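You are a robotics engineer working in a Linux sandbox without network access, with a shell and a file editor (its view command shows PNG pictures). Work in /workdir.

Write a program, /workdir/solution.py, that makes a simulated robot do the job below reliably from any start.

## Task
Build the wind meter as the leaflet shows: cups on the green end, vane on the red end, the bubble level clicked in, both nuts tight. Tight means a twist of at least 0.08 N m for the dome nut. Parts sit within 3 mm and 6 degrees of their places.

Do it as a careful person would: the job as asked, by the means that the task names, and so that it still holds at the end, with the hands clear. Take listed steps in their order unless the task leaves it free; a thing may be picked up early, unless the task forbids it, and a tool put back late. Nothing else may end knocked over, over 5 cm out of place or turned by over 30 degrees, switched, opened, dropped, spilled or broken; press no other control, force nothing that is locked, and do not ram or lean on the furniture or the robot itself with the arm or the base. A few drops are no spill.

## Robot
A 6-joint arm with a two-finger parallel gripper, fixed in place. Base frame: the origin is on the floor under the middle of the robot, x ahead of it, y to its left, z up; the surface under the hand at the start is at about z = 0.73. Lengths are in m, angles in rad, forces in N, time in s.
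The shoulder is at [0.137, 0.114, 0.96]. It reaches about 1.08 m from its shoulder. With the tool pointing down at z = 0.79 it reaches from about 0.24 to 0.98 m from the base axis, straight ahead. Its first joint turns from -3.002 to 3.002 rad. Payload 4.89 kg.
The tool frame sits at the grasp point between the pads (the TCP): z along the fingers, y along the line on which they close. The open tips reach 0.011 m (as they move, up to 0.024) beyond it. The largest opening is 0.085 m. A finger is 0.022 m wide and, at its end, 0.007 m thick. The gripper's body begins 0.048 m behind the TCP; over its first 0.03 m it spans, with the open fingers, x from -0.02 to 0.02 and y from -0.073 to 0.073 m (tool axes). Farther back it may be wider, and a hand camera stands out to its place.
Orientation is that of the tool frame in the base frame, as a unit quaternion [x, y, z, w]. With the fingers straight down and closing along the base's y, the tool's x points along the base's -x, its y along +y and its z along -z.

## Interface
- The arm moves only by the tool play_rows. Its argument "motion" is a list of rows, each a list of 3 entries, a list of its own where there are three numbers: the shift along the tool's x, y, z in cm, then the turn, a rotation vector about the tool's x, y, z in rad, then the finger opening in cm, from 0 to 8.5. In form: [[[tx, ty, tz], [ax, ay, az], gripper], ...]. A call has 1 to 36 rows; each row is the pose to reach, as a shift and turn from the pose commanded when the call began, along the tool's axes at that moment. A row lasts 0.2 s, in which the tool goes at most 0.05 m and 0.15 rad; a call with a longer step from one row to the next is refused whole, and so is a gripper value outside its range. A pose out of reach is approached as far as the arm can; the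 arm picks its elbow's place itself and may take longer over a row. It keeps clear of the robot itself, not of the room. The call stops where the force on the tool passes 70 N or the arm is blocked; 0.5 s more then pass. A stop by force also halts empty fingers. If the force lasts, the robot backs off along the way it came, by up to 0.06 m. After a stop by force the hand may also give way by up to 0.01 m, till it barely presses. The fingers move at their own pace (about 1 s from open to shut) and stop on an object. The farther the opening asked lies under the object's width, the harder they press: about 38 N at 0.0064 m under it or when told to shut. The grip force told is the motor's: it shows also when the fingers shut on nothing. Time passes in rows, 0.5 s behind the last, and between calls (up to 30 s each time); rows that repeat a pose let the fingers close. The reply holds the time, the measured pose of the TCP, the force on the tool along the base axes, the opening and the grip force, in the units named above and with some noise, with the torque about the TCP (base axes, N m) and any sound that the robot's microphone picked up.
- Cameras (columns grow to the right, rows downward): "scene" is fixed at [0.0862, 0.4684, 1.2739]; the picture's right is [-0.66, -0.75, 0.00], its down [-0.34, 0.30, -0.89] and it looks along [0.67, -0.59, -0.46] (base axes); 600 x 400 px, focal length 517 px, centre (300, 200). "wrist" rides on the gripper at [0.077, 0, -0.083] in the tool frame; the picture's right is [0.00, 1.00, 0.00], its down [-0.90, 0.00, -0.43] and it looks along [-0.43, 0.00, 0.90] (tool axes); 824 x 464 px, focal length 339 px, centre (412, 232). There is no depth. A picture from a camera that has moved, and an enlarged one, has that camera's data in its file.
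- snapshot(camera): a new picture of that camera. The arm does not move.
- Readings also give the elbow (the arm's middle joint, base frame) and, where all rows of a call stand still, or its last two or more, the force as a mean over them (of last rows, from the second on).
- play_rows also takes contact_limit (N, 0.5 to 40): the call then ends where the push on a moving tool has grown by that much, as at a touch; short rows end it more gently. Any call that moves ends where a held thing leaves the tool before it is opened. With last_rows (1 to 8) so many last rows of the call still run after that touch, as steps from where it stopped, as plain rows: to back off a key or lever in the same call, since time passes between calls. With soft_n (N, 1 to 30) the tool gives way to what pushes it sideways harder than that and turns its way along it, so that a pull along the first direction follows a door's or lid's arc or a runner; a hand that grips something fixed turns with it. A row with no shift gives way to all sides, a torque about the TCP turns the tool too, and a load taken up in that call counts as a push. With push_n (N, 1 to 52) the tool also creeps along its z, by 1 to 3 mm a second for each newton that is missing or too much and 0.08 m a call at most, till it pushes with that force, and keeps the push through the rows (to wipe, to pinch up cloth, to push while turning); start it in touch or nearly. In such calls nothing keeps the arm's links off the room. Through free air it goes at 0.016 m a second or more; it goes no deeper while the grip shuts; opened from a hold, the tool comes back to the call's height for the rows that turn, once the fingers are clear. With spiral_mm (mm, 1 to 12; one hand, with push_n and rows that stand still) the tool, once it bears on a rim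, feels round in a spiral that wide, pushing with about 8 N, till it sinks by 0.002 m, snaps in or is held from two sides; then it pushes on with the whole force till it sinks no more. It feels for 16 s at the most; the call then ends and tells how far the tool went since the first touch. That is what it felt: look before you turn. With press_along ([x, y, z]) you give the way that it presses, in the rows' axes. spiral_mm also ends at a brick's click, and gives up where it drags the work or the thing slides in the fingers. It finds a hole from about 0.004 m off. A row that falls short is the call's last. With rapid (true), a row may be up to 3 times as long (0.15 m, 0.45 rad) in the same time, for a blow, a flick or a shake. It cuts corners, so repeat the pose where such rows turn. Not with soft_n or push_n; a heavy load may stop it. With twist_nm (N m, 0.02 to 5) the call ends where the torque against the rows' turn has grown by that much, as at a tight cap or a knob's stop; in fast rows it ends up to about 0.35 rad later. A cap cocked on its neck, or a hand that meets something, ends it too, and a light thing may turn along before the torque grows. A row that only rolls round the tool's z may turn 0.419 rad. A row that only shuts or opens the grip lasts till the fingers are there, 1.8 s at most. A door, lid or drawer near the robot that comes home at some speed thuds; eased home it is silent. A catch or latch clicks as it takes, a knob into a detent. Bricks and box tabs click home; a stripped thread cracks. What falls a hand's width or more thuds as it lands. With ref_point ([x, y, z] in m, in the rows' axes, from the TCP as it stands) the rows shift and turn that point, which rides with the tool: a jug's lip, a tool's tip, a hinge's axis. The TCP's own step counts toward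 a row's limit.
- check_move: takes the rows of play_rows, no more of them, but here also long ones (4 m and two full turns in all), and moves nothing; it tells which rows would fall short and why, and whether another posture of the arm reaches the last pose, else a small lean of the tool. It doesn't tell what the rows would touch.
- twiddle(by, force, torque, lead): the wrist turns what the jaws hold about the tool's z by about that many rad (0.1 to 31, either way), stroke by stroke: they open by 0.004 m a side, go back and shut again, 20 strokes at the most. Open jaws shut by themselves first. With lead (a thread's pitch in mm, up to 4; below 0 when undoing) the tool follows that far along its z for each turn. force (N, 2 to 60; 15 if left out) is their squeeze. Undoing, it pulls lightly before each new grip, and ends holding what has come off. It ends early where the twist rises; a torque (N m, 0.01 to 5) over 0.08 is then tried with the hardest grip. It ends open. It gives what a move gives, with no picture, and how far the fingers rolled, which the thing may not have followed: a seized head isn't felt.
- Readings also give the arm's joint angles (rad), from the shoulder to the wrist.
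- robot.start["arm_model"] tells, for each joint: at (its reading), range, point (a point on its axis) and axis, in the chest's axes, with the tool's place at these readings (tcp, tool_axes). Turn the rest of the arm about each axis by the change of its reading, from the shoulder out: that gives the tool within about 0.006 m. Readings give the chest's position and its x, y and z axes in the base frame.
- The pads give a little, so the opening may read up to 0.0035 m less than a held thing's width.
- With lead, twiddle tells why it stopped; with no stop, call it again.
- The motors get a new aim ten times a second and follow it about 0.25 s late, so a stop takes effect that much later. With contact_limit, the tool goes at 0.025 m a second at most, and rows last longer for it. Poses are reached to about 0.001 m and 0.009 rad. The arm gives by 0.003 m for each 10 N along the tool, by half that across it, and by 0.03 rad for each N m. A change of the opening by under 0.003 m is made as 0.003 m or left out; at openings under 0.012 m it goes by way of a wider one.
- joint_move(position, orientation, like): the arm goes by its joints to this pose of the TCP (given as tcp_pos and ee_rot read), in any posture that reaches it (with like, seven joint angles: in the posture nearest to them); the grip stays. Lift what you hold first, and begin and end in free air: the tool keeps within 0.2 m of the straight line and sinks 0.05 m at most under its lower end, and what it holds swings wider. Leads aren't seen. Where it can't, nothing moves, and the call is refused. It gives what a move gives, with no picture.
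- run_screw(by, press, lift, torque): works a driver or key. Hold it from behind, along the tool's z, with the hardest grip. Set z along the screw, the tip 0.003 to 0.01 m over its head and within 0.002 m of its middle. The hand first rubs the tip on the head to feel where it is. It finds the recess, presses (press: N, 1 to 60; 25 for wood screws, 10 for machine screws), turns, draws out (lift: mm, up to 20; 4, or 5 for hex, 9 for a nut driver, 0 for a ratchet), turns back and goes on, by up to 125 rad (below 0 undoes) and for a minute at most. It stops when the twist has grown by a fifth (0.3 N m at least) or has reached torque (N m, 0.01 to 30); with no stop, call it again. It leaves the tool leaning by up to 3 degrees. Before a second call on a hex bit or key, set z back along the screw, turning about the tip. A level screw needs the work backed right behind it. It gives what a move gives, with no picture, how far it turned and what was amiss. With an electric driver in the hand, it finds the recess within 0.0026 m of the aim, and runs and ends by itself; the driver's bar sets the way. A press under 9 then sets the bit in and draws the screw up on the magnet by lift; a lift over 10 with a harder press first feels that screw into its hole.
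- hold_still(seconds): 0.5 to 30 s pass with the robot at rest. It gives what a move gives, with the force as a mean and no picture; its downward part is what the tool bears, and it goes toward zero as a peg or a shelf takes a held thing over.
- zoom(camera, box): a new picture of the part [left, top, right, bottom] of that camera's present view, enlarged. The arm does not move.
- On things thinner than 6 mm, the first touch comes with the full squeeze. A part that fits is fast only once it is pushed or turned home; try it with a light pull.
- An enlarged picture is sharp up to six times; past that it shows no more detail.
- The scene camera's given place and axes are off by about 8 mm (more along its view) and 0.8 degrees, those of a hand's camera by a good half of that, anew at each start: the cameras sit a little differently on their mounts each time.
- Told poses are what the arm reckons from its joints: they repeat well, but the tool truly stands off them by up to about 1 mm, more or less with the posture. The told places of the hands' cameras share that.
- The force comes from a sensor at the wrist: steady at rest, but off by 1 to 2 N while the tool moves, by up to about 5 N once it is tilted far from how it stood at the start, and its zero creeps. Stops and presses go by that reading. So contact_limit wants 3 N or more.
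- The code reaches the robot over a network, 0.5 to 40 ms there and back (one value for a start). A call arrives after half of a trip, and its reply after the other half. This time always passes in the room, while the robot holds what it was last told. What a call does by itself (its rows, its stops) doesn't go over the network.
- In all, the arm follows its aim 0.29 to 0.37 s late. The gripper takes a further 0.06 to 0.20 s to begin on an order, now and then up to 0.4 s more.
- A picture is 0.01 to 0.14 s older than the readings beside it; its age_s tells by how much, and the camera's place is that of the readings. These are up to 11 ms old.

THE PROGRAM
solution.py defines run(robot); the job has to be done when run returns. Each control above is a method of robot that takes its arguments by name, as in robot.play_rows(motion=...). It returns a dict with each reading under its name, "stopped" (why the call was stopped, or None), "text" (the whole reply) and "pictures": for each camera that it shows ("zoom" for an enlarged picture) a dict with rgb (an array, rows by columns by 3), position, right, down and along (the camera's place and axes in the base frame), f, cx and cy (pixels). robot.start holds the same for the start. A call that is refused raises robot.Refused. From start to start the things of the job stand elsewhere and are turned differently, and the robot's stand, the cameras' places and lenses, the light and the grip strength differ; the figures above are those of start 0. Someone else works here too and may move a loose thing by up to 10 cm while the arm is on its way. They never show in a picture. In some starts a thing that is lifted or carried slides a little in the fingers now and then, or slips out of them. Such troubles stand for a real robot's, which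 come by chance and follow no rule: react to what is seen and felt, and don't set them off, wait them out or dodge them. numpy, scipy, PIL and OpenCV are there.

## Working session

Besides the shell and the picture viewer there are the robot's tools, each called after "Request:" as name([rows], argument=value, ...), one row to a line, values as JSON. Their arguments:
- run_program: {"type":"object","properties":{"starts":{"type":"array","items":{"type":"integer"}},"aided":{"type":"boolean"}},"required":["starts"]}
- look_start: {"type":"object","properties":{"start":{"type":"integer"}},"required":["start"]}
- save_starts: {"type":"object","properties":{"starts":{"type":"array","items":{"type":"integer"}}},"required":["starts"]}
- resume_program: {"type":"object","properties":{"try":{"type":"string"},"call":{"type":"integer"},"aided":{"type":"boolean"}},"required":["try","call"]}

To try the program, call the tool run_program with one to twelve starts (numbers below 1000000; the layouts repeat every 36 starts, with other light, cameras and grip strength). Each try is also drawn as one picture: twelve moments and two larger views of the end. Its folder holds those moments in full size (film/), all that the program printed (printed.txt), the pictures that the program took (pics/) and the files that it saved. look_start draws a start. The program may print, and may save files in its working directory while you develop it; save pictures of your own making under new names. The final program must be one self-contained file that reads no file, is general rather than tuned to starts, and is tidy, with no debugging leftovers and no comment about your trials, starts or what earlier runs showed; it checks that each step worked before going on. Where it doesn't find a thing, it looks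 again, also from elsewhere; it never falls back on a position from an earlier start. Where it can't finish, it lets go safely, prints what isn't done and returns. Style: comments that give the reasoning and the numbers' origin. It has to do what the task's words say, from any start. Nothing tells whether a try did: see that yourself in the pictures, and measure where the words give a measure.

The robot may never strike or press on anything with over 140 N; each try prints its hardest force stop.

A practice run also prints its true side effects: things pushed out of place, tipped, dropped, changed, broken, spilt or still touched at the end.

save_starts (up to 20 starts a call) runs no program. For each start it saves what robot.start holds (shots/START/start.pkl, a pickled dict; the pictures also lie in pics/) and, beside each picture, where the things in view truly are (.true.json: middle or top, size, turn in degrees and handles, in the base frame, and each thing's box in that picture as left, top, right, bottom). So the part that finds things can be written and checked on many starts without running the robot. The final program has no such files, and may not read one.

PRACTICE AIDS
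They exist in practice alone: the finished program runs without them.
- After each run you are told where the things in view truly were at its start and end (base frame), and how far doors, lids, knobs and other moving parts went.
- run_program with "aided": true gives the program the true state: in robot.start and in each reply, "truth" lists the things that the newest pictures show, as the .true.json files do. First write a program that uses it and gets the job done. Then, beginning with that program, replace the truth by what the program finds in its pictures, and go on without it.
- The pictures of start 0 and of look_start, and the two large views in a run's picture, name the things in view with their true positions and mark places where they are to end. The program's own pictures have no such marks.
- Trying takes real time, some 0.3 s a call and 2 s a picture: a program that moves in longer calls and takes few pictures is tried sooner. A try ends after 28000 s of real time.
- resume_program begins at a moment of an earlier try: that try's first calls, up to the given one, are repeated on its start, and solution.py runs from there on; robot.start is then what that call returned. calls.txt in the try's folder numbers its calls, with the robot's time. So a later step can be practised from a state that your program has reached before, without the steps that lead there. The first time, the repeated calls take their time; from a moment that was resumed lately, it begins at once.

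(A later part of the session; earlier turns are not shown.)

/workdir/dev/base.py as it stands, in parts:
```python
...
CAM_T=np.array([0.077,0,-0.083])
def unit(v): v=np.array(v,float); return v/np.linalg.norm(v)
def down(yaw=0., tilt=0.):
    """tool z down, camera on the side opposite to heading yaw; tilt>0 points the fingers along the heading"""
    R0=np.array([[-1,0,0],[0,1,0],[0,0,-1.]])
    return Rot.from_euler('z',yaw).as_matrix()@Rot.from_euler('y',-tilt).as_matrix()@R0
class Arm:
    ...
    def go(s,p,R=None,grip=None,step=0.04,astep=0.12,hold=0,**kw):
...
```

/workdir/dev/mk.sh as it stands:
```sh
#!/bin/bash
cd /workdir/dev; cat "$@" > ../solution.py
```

View /workdir/pics/m.png

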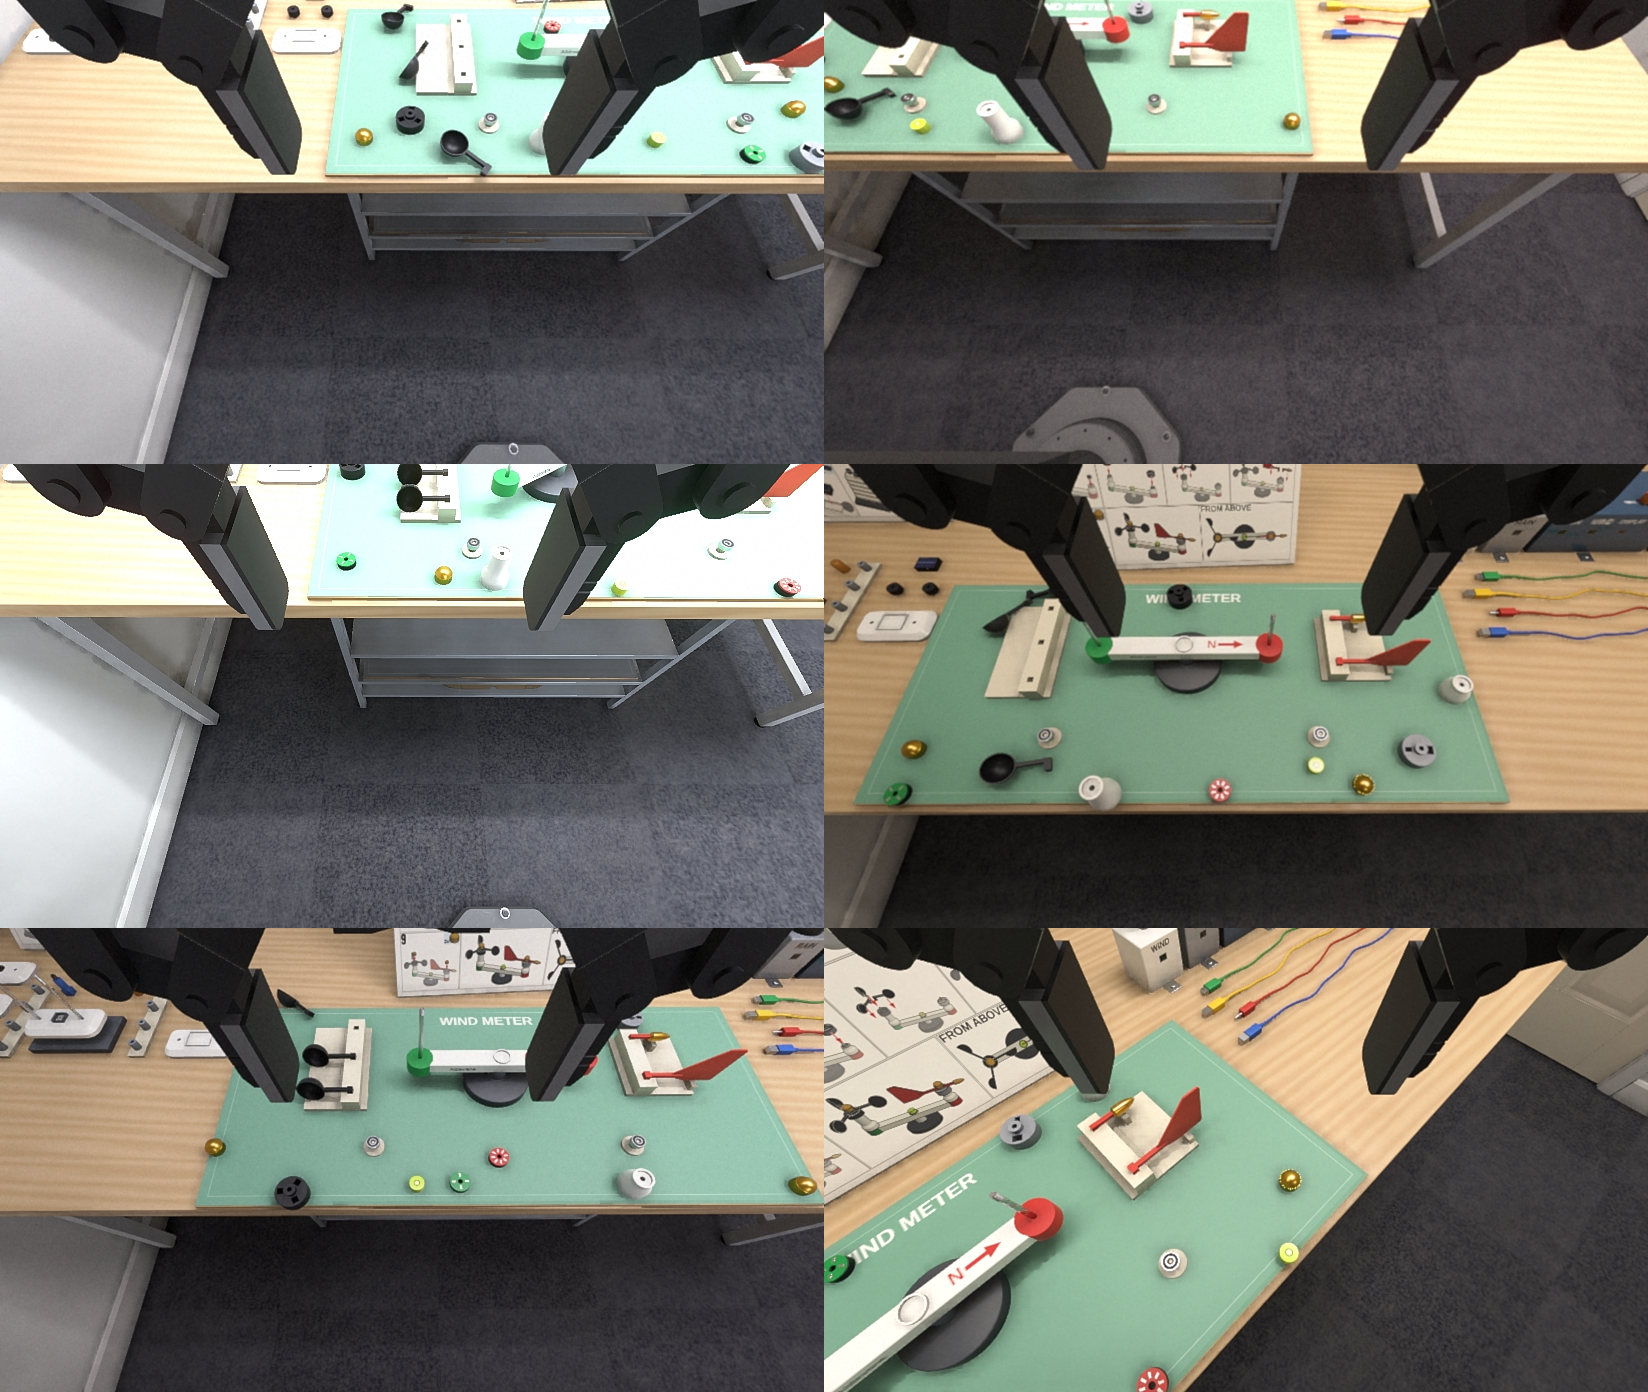

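```bash
cd /workdir/dev; cat >> base.py <<'EOF'
def proj(pic,P):
    d=np.asarray(P,float)-pic['position']; z=d@pic['along']
    return np.stack([pic['cx']+pic['f']*(d@pic['right'])/z,pic['cy']+pic['f']*(d@pic['down'])/z],-1)
def view(a,P,dist,yaw=0,elev=0.,off=0.,half=0.04,grip=None):
    """camera at dist from P, the ray elev from vertical; off: ray angle from tool z"""
    R=down(yaw,elev-off)
    ray=down(yaw,elev)[:,2]
    a.go(np.array(P)-dist*ray-R@CAM_T,R,hold=2,grip=grip)
    return shot(a,P,half)
def shot(a,P,half):
    Rc=a.R@np.array([[0,1,0],[-.9027,0,-.4302],[-.4302,0,.9027]]).T
    d=Rc.T@(np.array(P)-a.p-a.R@CAM_T)
    u,v=412+339*d[0]/d[2],232+339*d[1]/d[2]; h=max(39,339*half/d[2]); w=h*824/464
    h=min(h,231);w=min(w,411)
    u=np.clip(u,w,824-w);v=np.clip(v,h,464-h)
    return a.r.zoom(camera='wrist',box=[int(u-w),int(v-h),int(u+w),int(v+h)])['pictures']['zoom']
EOF
cat > e1.py <<'EOF'
def run(robot):
    a=Arm(robot)
    T=robot.start['truth']
    pts=[t['centre'] for t in T if t['name'] in('speed sensor','tall housing','cup hub','direction sensor','short housing','vane hub')]
    pts+=[[.653,.055,.752],[.579,-.266,.747],[.635,-.163,.744],[.768,-.125,.79]]
    for P in pts:
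        a.go([a.p[0],a.p[1],max(a.p[2],0.93)])
        view(a,P,0.27,0,0.0,0.1,half=0.03)
        view(a,P,0.30,0,0.7,0.3,half=0.03)
EOF
./mk.sh base.py e1.py
cat > mont.py <<'EOF'
import sys,glob
from PIL import Image
# usage: mont.py out cols scale crop files...
out,cols,sc,crop=sys.argv[1],int(sys.argv[2]),float(sys.argv[3]),int(sys.argv[4]); fs=sys.argv[5:]
ims=[]
from PIL import ImageDraw
for f in fs:
    im=Image.open(f).convert('RGB')
    if 'film' not in f and 'scene' not in f and im.size==(824,464): im=im.rotate(180)
    if crop: w,h=im.size; im=im.crop(((w-crop)//2,0,(w+crop)//2,h))
    im=im.resize((int(im.size[0]*sc),int(im.size[1]*sc)),Image.LANCZOS)
    ImageDraw.Draw(im).text((2,2),f.split('/')[-1][:-4],fill=(255,0,255))
    ims.append(im)
w=max(i.size[0] for i in ims);h=max(i.size[1] for i in ims)
W=Image.new('RGB',(w*cols,h*((len(ims)+cols-1)//cols)))
for i,im in enumerate(ims): W.paste(im,((i%cols)*w,(i//cols)*h))
W.save(out)
EOF
```

```text
(no output)
```

Request:
run_program(starts=[0], aided=true)

```text
start 0: the program ran to its end; ended at 58 s after 50 calls; force stops 0; side effects: none; picture: runs/005_start0/film.png
truly, at the start (base frame, m): cross arm on its foot middle [0.768, -0.125, 0.806], turned -90.0 degrees; speed sensor middle [0.67, 0.191, 0.742], turned 94.0 degrees; tall housing middle [0.61, 0.115, 0.763], turned 170.0 degrees; ball bearing middle [0.653, 0.055, 0.752], turned -90.0 degrees; cup hub middle [0.861, -0.017, 0.749], turned 176.0 degrees; wind cup middle [0.839, 0.267, 0.744], turned 168.0 degrees; wind cup middle [0.8, 0.126, 0.764], turned 90.0 degrees; wind cup middle [0.738, 0.126, 0.764], turned 90.0 degrees; direction sensor middle [0.911, -0.152, 0.742], turned 79.0 degrees; short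 housing middle [0.603, -0.113, 0.752], turned -30.0 degrees; ball bearing middle [0.653, -0.305, 0.752], turned -90.0 degrees; vane hub middle [0.672, -0.397, 0.749], turned -54.0 degrees; vane tail middle [0.756, -0.39, 0.783], turned -90.0 degrees; vane pointer middle [0.831, -0.367, 0.761], turned -90.0 degrees; dome nut middle [0.598, 0.217, 0.747], turned 125.0 degrees; dome nut middle [0.579, -0.266, 0.747], turned 99.0 degrees
truly, at the end (base frame, m): cross arm on its foot middle [0.768, -0.125, 0.806], turned -90.0 degrees; speed sensor middle [0.67, 0.191, 0.742], turned 94.0 degrees; tall housing middle [0.61, 0.115, 0.763], turned 170.0 degrees; ball bearing middle [0.653, 0.055, 0.752], turned -90.0 degrees; cup hub middle [0.861, -0.017, 0.749], turned 176.0 degrees; wind cup middle [0.839, 0.267, 0.744], turned 168.0 degrees; wind cup middle [0.8, 0.126, 0.764], turned 90.0 degrees; wind cup middle [0.738, 0.126, 0.764], turned 90.0 degrees; direction sensor middle [0.911, -0.152, 0.742], turned 79.0 degrees; short housing middle [0.603, -0.113, 0.752], turned -30.0 degrees; ball bearing middle [0.653, -0.305, 0.752], turned -90.0 degrees; vane hub middle [0.672, -0.397, 0.749], turned -54.0 degrees; vane tail middle [0.756, -0.39, 0.783], turned -90.0 degrees; vane pointer middle [0.831, -0.367, 0.761], turned -90.0 degrees; dome nut middle [0.598, 0.217, 0.747], turned 125.0 degrees; dome nut middle [0.579, -0.266, 0.747], turned 99.0 degrees
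```

```bash
cd /workdir; python3 dev/mont.py pics/m.png 5 0.7 480 runs/005_start0/pics/*zoom.png
```

```text
(no output)
```

View /workdir/pics/m.png

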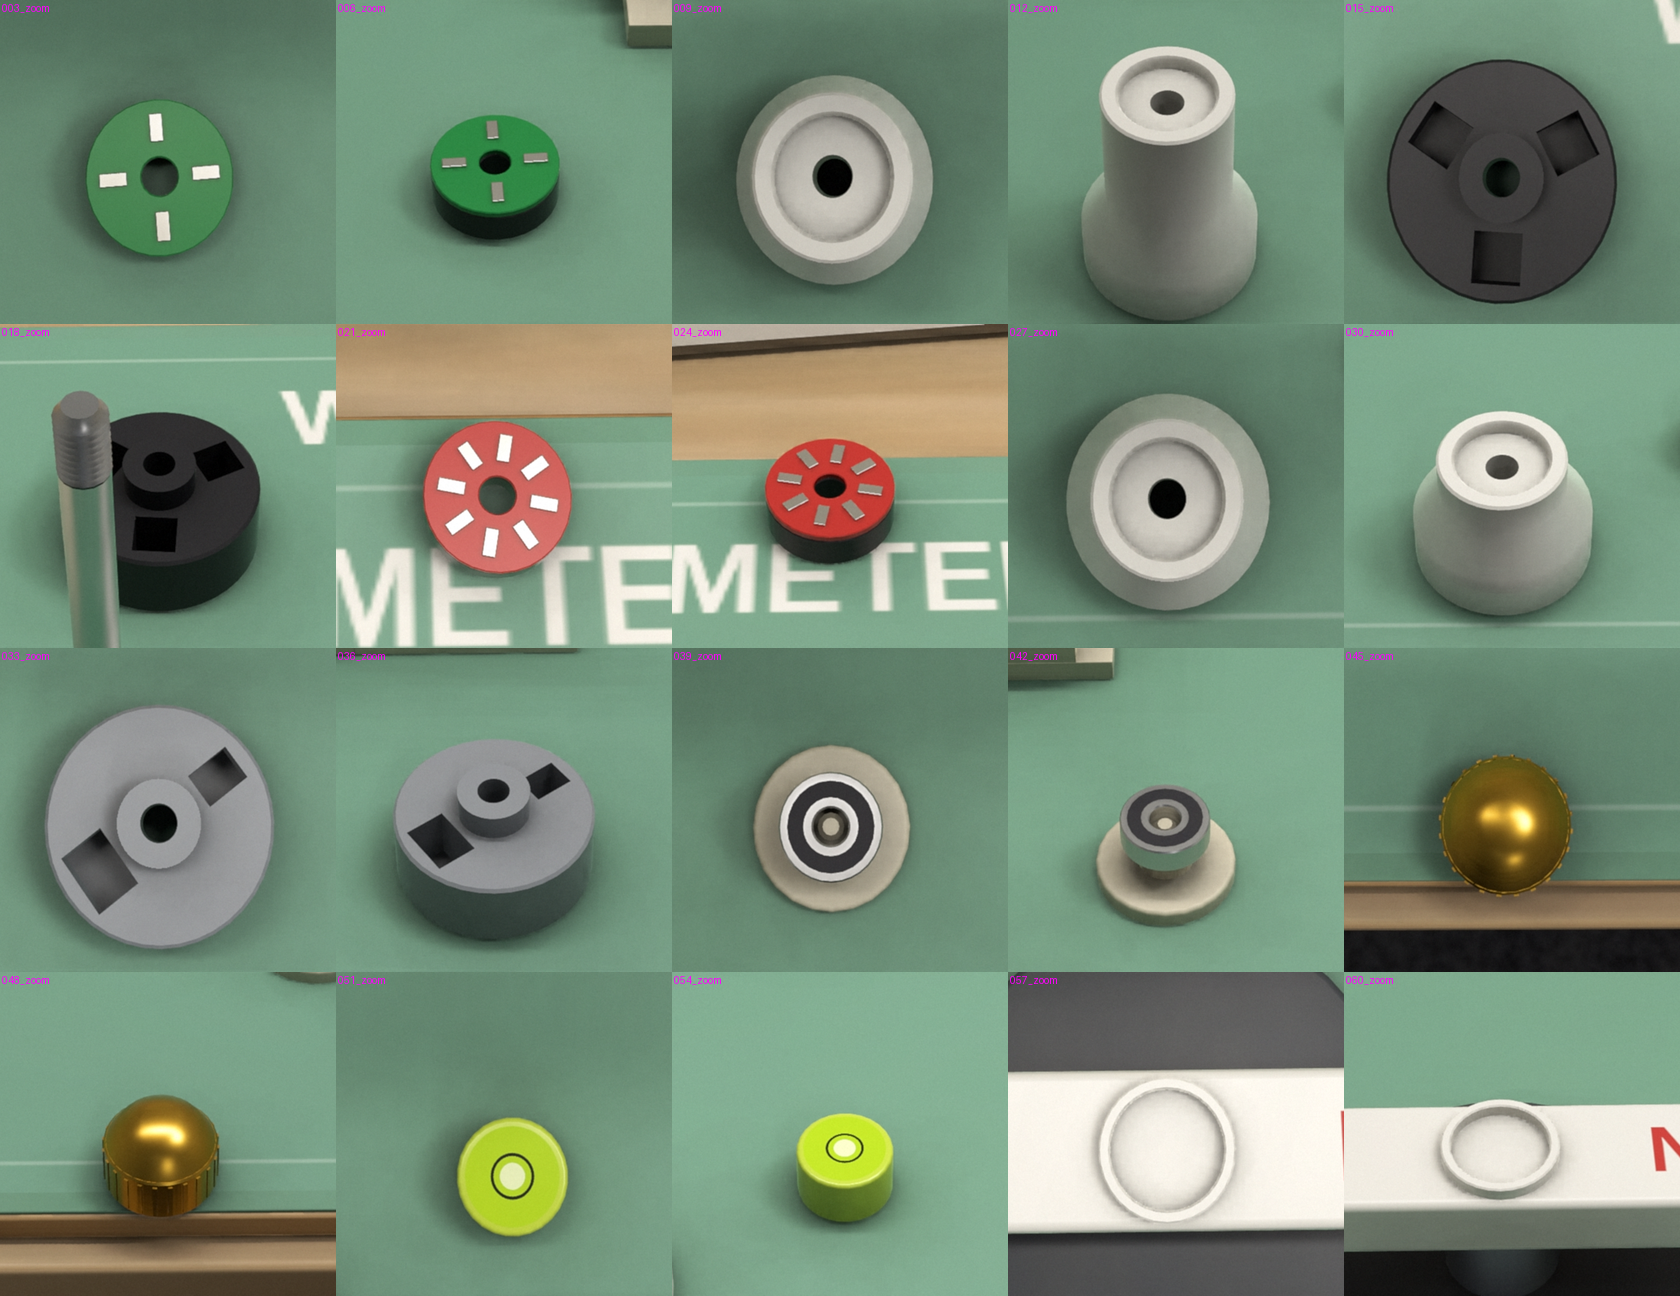

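```bash
cd /workdir/dev; cat > e1.py <<'EOF'
def run(robot):
    a=Arm(robot)
    def v(P,d,y,e,o,h):
        a.go([a.p[0],a.p[1],max(a.p[2],0.95)])
        view(a,P,d,y,e,o,half=h)
    P=[.738,.126,.764]
    v(P,.3,0,0,.1,.035); v(P,.3,0,.9,.3,.035); v(P,.3,0,1.2,.3,.035); v(P,.3,1.2,.8,.3,.035); v(P,.3,-1.2,.8,.3,.035)
    P=[.839,.267,.744]
    v(P,.3,0,0,.1,.05); v(P,.3,0,.9,.3,.035); v(P,.3,1.3,.9,.3,.035); v(P,.3,-1.,.8,.3,.035)
    P=[.78,-.38,.77]
    v(P,.33,0,0,.1,.08); v(P,.33,0,1.1,.3,.05); v(P,.33,-1.2,.9,.3,.05)
    P=[.831,-.367,.761]
    v(P,.27,0,0,.1,.03); v(P,.27,0,.6,.2,.03)
    v([.768,-.125,.80],.35,0,1.15,.3,.09)
EOF
./mk.sh base.py e1.py
```

```text
(no output)
```

Request:
run_program(starts=[0], aided=true)

```text
start 0: the program ran to its end; ended at 63 s after 45 calls; force stops 0; side effects: none; picture: runs/006_start0/film.png
truly, at the start (base frame, m): cross arm on its foot middle [0.768, -0.125, 0.806], turned -90.0 degrees; speed sensor middle [0.67, 0.191, 0.742], turned 94.0 degrees; tall housing middle [0.61, 0.115, 0.763], turned 170.0 degrees; ball bearing middle [0.653, 0.055, 0.752], turned -90.0 degrees; cup hub middle [0.861, -0.017, 0.749], turned 176.0 degrees; wind cup middle [0.839, 0.267, 0.744], turned 168.0 degrees; wind cup middle [0.8, 0.126, 0.764], turned 90.0 degrees; wind cup middle [0.738, 0.126, 0.764], turned 90.0 degrees; direction sensor middle [0.911, -0.152, 0.742], turned 79.0 degrees; short housing middle [0.603, -0.113, 0.752], turned -30.0 degrees; ball bearing middle [0.653, -0.305, 0.752], turned -90.0 degrees; vane hub middle [0.672, -0.397, 0.749], turned -54.0 degrees; vane tail middle [0.756, -0.39, 0.783], turned -90.0 degrees; vane pointer middle [0.831, -0.367, 0.761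], turned -90.0 degrees; dome nut middle [0.598, 0.217, 0.747], turned 125.0 degrees; dome nut middle [0.579, -0.266, 0.747], turned 99.0 degrees
truly, at the end (base frame, m): cross arm on its foot middle [0.768, -0.125, 0.806], turned -90.0 degrees; speed sensor middle [0.67, 0.191, 0.742], turned 94.0 degrees; tall housing middle [0.61, 0.115, 0.763], turned 170.0 degrees; ball bearing middle [0.653, 0.055, 0.752], turned -90.0 degrees; cup hub middle [0.861, -0.017, 0.749], turned 176.0 degrees; wind cup middle [0.839, 0.267, 0.744], turned 168.0 degrees; wind cup middle [0.8, 0.126, 0.764], turned 90.0 degrees; wind cup middle [0.738, 0.126, 0.764], turned 90.0 degrees; direction sensor middle [0.911, -0.152, 0.742], turned 79.0 degrees; short housing middle [0.603, -0.113, 0.752], turned -30.0 degrees; ball bearing middle [0.653, -0.305, 0.752], turned -90.0 degrees; vane hub middle [0.672, -0.397, 0.749], turned -54.0 degrees; vane tail middle [0.756, -0.39, 0.783], turned -90.0 degrees; vane pointer middle [0.831, -0.367, 0.761], turned -90.0 degrees; dome nut middle [0.598, 0.217, 0.747], turned 125.0 degrees; dome nut middle [0.579, -0.266, 0.747], turned 99.0 degrees
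```

```bash
cd /workdir; python3 dev/mont.py pics/m.png 3 0.7 0 runs/006_start0/pics/*zoom.png
```

```text
(no output)
```

View /workdir/pics/m.png

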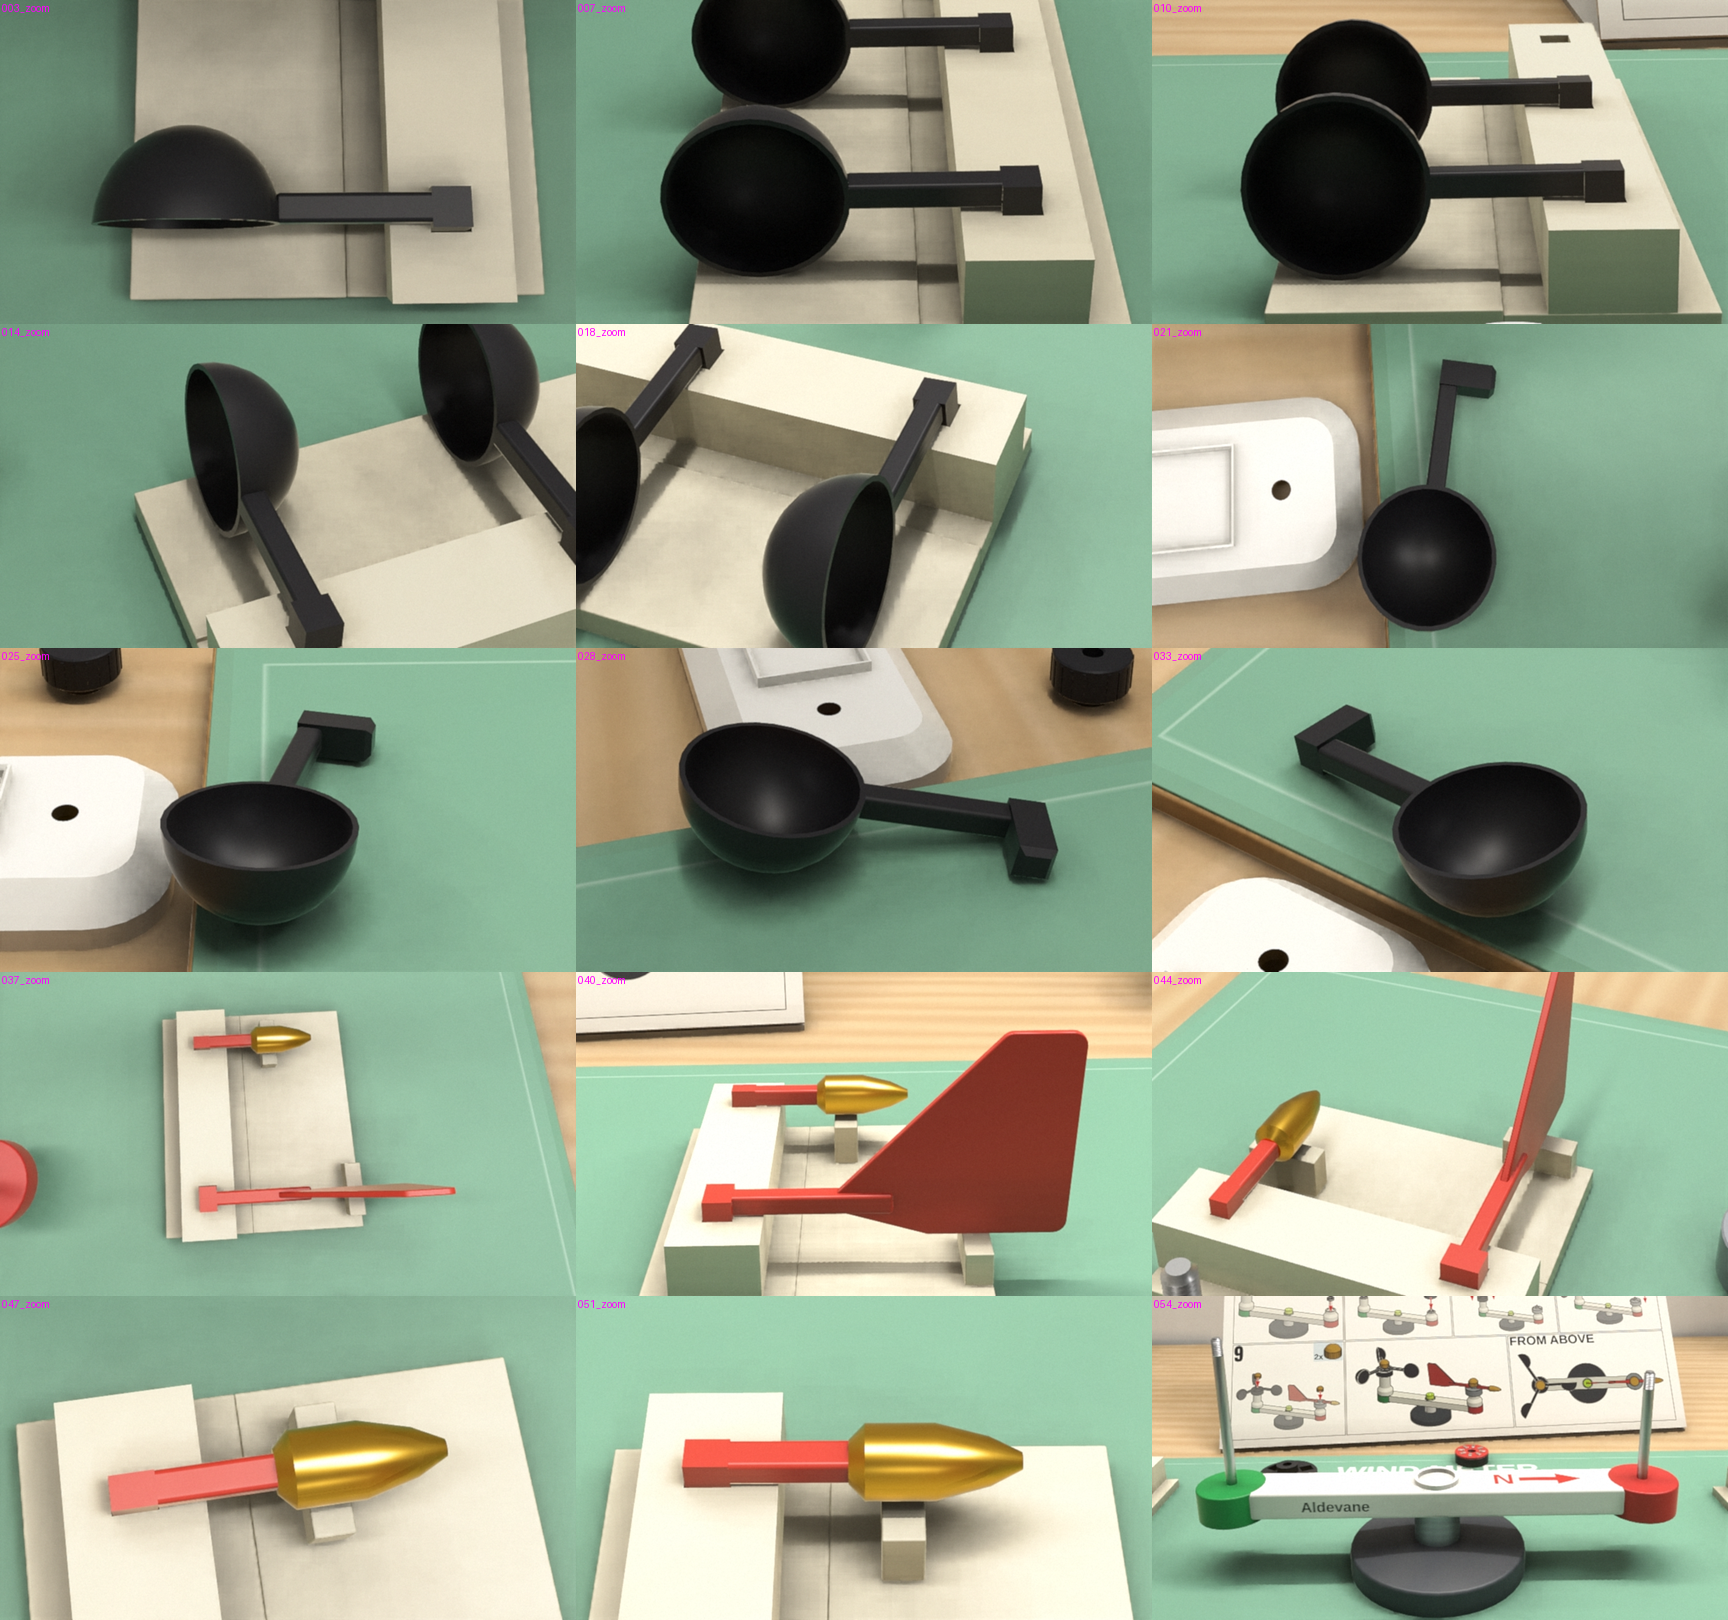

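```bash
cd /workdir; ls . dev runs; cat runs/006_start0/pics/003_zoom.json; python3 -c "import cv2,scipy,numpy;print(cv2.__version__,scipy.__version__,numpy.__version__)"; pip list 2>/dev/null | head -40; which gcc g++
```

```text
.:
dev
pics
runs
shots
solution.py
start0

dev:
base.py
e1.py
mk.sh
mont.py

runs:
002_start0
003_start0
004_start0
005_start0
006_start0
{"position": [0.737, 0.1266, 1.0628], "right": [0.0019, 1.0, 0.0001], "down": [0.9403, -0.0018, 0.3402], "along": [0.3402, -0.0006, -0.9403], "f": 1872.3, "cx": 420.3, "cy": 905.9, "age_s": 0.017}4.12.0 1.16.1 2.3.5which: no gcc in (/usr/local/sbin:/usr/local/bin:/usr/sbin:/usr/bin:/sbin:/bin)
which: no g++ in (/usr/local/sbin:/usr/local/bin:/usr/sbin:/usr/bin:/sbin:/bin)
```

```bash
cd /workdir; python3 dev/mont.py pics/m.png 4 0.7 0 $(for s in 1 2 3 4 6 7 8 9 10 12 15 17; do echo shots/$s/pics/000_scene.png; done)
```

```text
(no output)
```

View /workdir/pics/m.png

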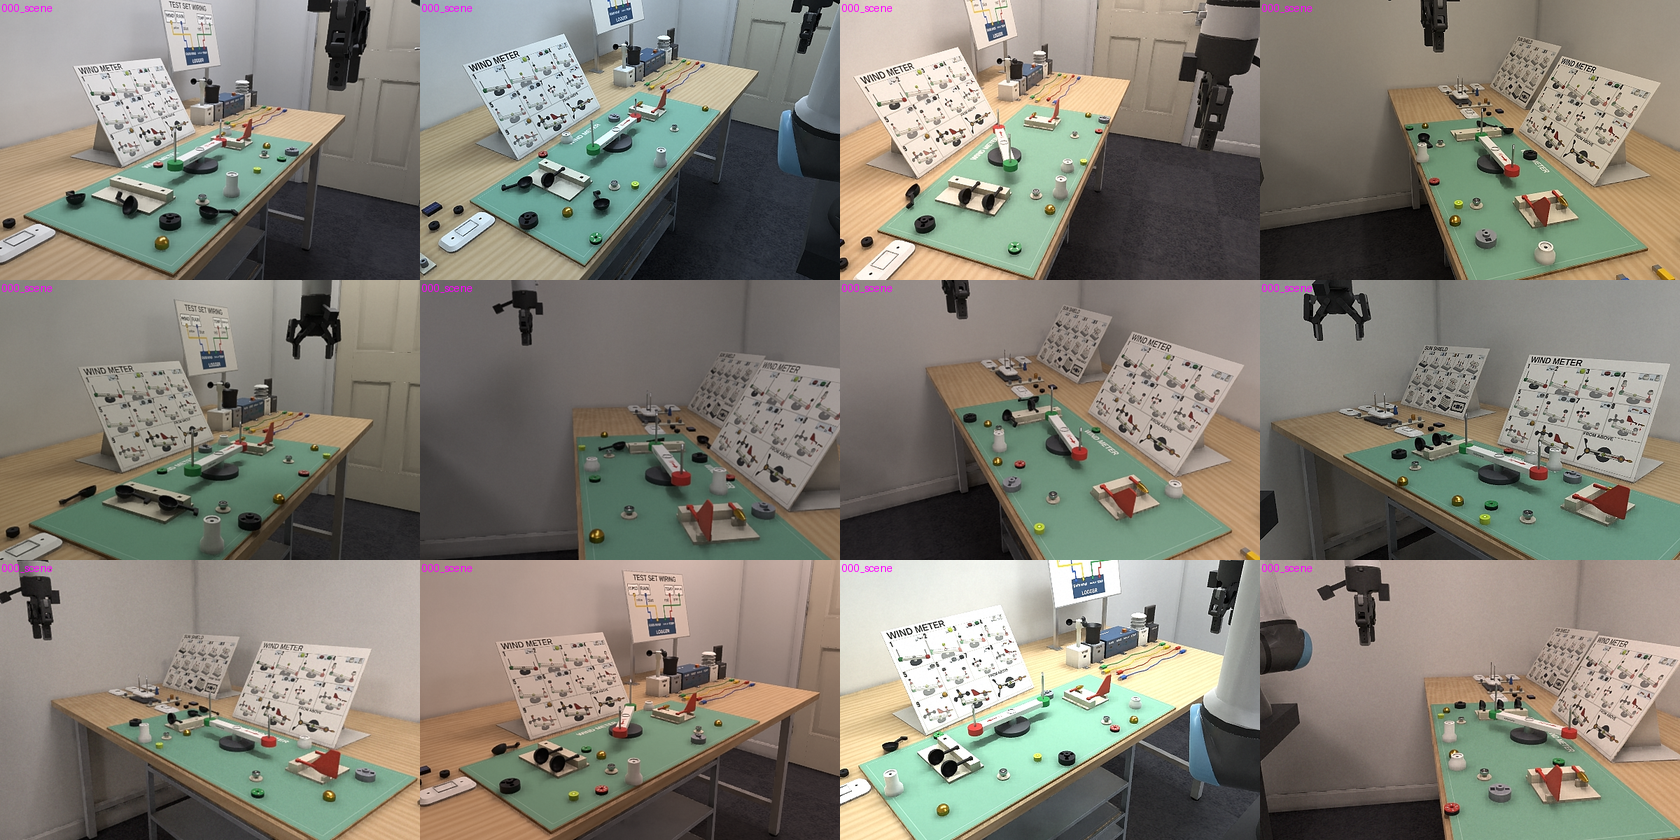

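```bash
cd /workdir/dev; cat >> base.py <<'EOF'
def rotv(v):
    return cv2.Rodrigues(np.asarray(v,float))[0]
class Kin:
    def __init__(s,start):
        m=start['arm_model']; A=np.array(start['chest axes'],float).T; o=np.array(start['chest position'])
        s.idx=[i for i,a in enumerate(m['axis']) if np.any(a)]
        s.at=np.array(m['at'])[s.idx]; s.lim=np.array(m['range'])[s.idx]
        s.pt=np.array(m['point'])[s.idx]+o; s.ax=np.array([unit(m['axis'][i]) for i in s.idx])
        s.tcp=np.array(m['tcp'])+o; s.R=np.array(m['tool_axes']).T
    def fk(s,q):
        R=np.eye(3);t=np.zeros(3);P=[];A=[]
        for k in range(6):
            P.append(R@s.pt[k]+t);A.append(R@s.ax[k])
            Q=rotv(s.ax[k]*(q[k]-s.at[k])); t=t+R@(s.pt[k]-Q@s.pt[k]); R=R@Q
        return R@s.tcp+t,R@s.R,np.array(P),np.array(A)
    def ik(s,p,R,q):
        q=np.array(q,float)
        for _ in range(40):
            t,Q,P,A=s.fk(q)
            e=np.r_[p-t,0.3*cv2.Rodrigues(R@Q.T)[0].ravel()]
            if np.linalg.norm(e)<1e-4: return q
            J=np.r_[np.cross(A,t-P).T,0.3*A.T]
            d=np.linalg.solve(J.T@J+1e-5*np.eye(6),J.T@e)
            q=np.clip(q+d*min(1,0.5/np.abs(d).max()),s.lim[:,0]+.1,s.lim[:,1]-.1)
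        return None
def backproj(pic,u,v,z):
    d=pic['along']+np.asarray((u-pic['cx'])/pic['f'])[...,None]*pic['right']+np.asarray((v-pic['cy'])/pic['f'])[...,None]*pic['down']
    return pic['position']+d*((z-pic['position'][2])/d[...,2])[...,None]
def mat_from_scene(pic):
    im=cv2.GaussianBlur(pic['rgb'],(0,0),1).astype(float)+4
    g=(im[...,1]/im[...,0]>1.08)&(im[...,1]/im[...,2]>1.04)&(im[...,1]>45)
    n,lab,st,_=cv2.connectedComponentsWithStats(cv2.morphologyEx(g.astype(np.uint8),cv2.MORPH_OPEN,np.ones((3,3))))
    k=1+np.argmax(st[1:,4]); v,u=np.nonzero(lab==k)
    P=backproj(pic,u,v,0.738)[:,:2]
    (c,wh,ang)=cv2.minAreaRect((P*1000).astype(np.float32))
    c=np.array(c)/1000; ang=np.radians(ang)+(np.pi/2 if wh[0]>wh[1] else 0)
    if np.cos(ang)*c[0]+np.sin(ang)*c[1]<0: ang-=np.pi
    return c,(ang+np.pi)%(2*np.pi)-np.pi,np.sort(wh)/1000
EOF
cat > t1.py <<'EOF'
exec(open('/workdir/dev/base.py').read())
import pickle
for s in range(18):
    st=pickle.load(open(f'/workdir/shots/{s}/start.pkl','rb'))
    c,ang,wh=mat_from_scene(st['pictures']['scene'])
    k=Kin(st); t,R,_,_=k.fk(np.array(st['joint angles'])[k.idx])
    print(s,c,round(np.degrees(ang),1),wh,np.abs(t-st['tcp_pos']).max().round(4),np.abs(R-Rot.from_quat(st['ee_rot']).as_matrix()).max().round(4),st['chest position'])
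EOF
python3 t1.py
```

```text
0 [ 0.763  -0.1477] 0.1 [0.3727 0.8505] 0.0004 0.0001 [0.0001, -0.0001, 0.96]
1 [ 0.8397 -0.0597] 0.2 [0.3867 0.864 ] 0.0004 0.0011 [-0.0, 0.0, 0.96]
2 [ 0.7314 -0.1115] 1.3 [0.3834 0.8765] 0.0002 0.0021 [0.0, -0.0001, 0.9599]
3 [ 0.8653 -0.0137] -0.6 [0.3721 0.8106] 0.001 0.0009 [-0.0001, -0.0001, 0.9598]
4 [0.7403 0.0276] -0.2 [0.3551 0.8314] 0.0002 0.0004 [0.0, -0.0, 0.9601]
5 [ 0.7742 -0.1816] -0.3 [0.3495 0.8075] 0.0005 0.002 [-0.0001, 0.0, 0.9601]
6 [0.4263 0.5106] 43.4 [0.3403 0.7513] 0.0006 0.002 [-0.0002, 0.0, 0.9599]
7 [ 0.7933 -0.074 ] 0.1 [0.3575 0.7416] 0.0006 0.0016 [-0.0001, 0.0001, 0.9599]
8 [ 0.8002 -0.0557] -0.4 [0.3756 0.8455] 0.0009 0.0018 [-0.0001, 0.0001, 0.96]
9 [ 0.3866 -0.6184] -46.2 [0.3715 0.845 ] 0.0004 0.0007 [0.0002, 0.0001, 0.96]
10 [ 0.8457 -0.0455] 0.5 [0.3614 0.791 ] 0.0003 0.0002 [0.0001, 0.0, 0.96]
11 [ 0.7386 -0.1268] -0.2 [0.3514 0.8143] 0.0005 0.0018 [-0.0, 0.0, 0.9602]
12 [0.8513 0.0232] -0.7 [0.3686 0.8122] 0.0006 0.0002 [-0.0, 0.0001, 0.9601]
13 [ 0.6936 -0.0394] 0.3 [0.3641 0.8459] 0.0005 0.0011 [-0.0, 0.0001, 0.96]
14 [ 0.7998 -0.0159] 0.7 [0.3563 0.8195] 0.0008 0.0001 [-0.0001, -0.0001, 0.96]
15 [0.6985 0.0179] -0.0 [0.375  0.8349] 0.0005 0.0009 [-0.0001, 0.0001, 0.9601]
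16 [ 0.7746 -0.0893] -0.2 [0.4014 0.837 ] 0.0011 0.0028 [-0.0, -0.0001, 0.9602]
17 [ 0.7369 -0.1341] 0.2 [0.346  0.7842] 0.0003 0.0002 [0.0001, -0.0002, 0.9599]
```

```bash
cd /workdir/dev; cat > e1.py <<'EOF'
def run(robot):
    t0=time.time()
    a=Arm(robot); k=Kin(robot.start)
    q=lambda: np.array(a.last['joint angles'])[k.idx]
    c,ang,wh=mat_from_scene(robot.start['pictures']['scene'])
    fw=np.array([np.cos(ang),np.sin(ang),0]); lf=np.array([-fw[1],fw[0],0]); C=np.r_[c,0.738]
    T=list(robot.start['truth'])
    for (u,v) in [(-.1,-.28),(-.1,0),(-.1,.28),(.11,.28),(.11,0),(.11,-.28)]:
        P=C+u*fw+v*lf
        for e in np.arange(0.22,1,.08):
            R=down(ang,e-0.22); p=P-0.38*down(ang,e)[:,2]-R@CAM_T
            if k.ik(p,R,q()) is not None: break
        a.go(p,R,hold=2)
        r=robot.zoom(camera='wrist',box=[137,0,687,310]); T+=r.get('truth',[])
    cups={tuple(t['centre']):t for t in T if t['name']=='wind cup' and t['tilt']!=5}
    for P in cups:
        P=np.array(P); rad=np.arctan2(P[1],P[0]-.06)
        for dy,e0 in((0,0),(-.8,.7),(.8,.7)):
            for e in np.arange(e0,1.2,.08):
                R=down(rad+dy,e-0.25); p=P-0.30*down(rad+dy,e)[:,2]-R@CAM_T
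                if k.ik(p,R,q()) is not None: break
            else: print('no view');continue
            a.go([a.p[0],a.p[1],max(a.p[2],0.96)])
            a.go(p,R,hold=2); shot(a,P,0.055)
    print('wall',round(time.time()-t0))
EOF
./mk.sh base.py e1.py
```

```text
(no output)
```

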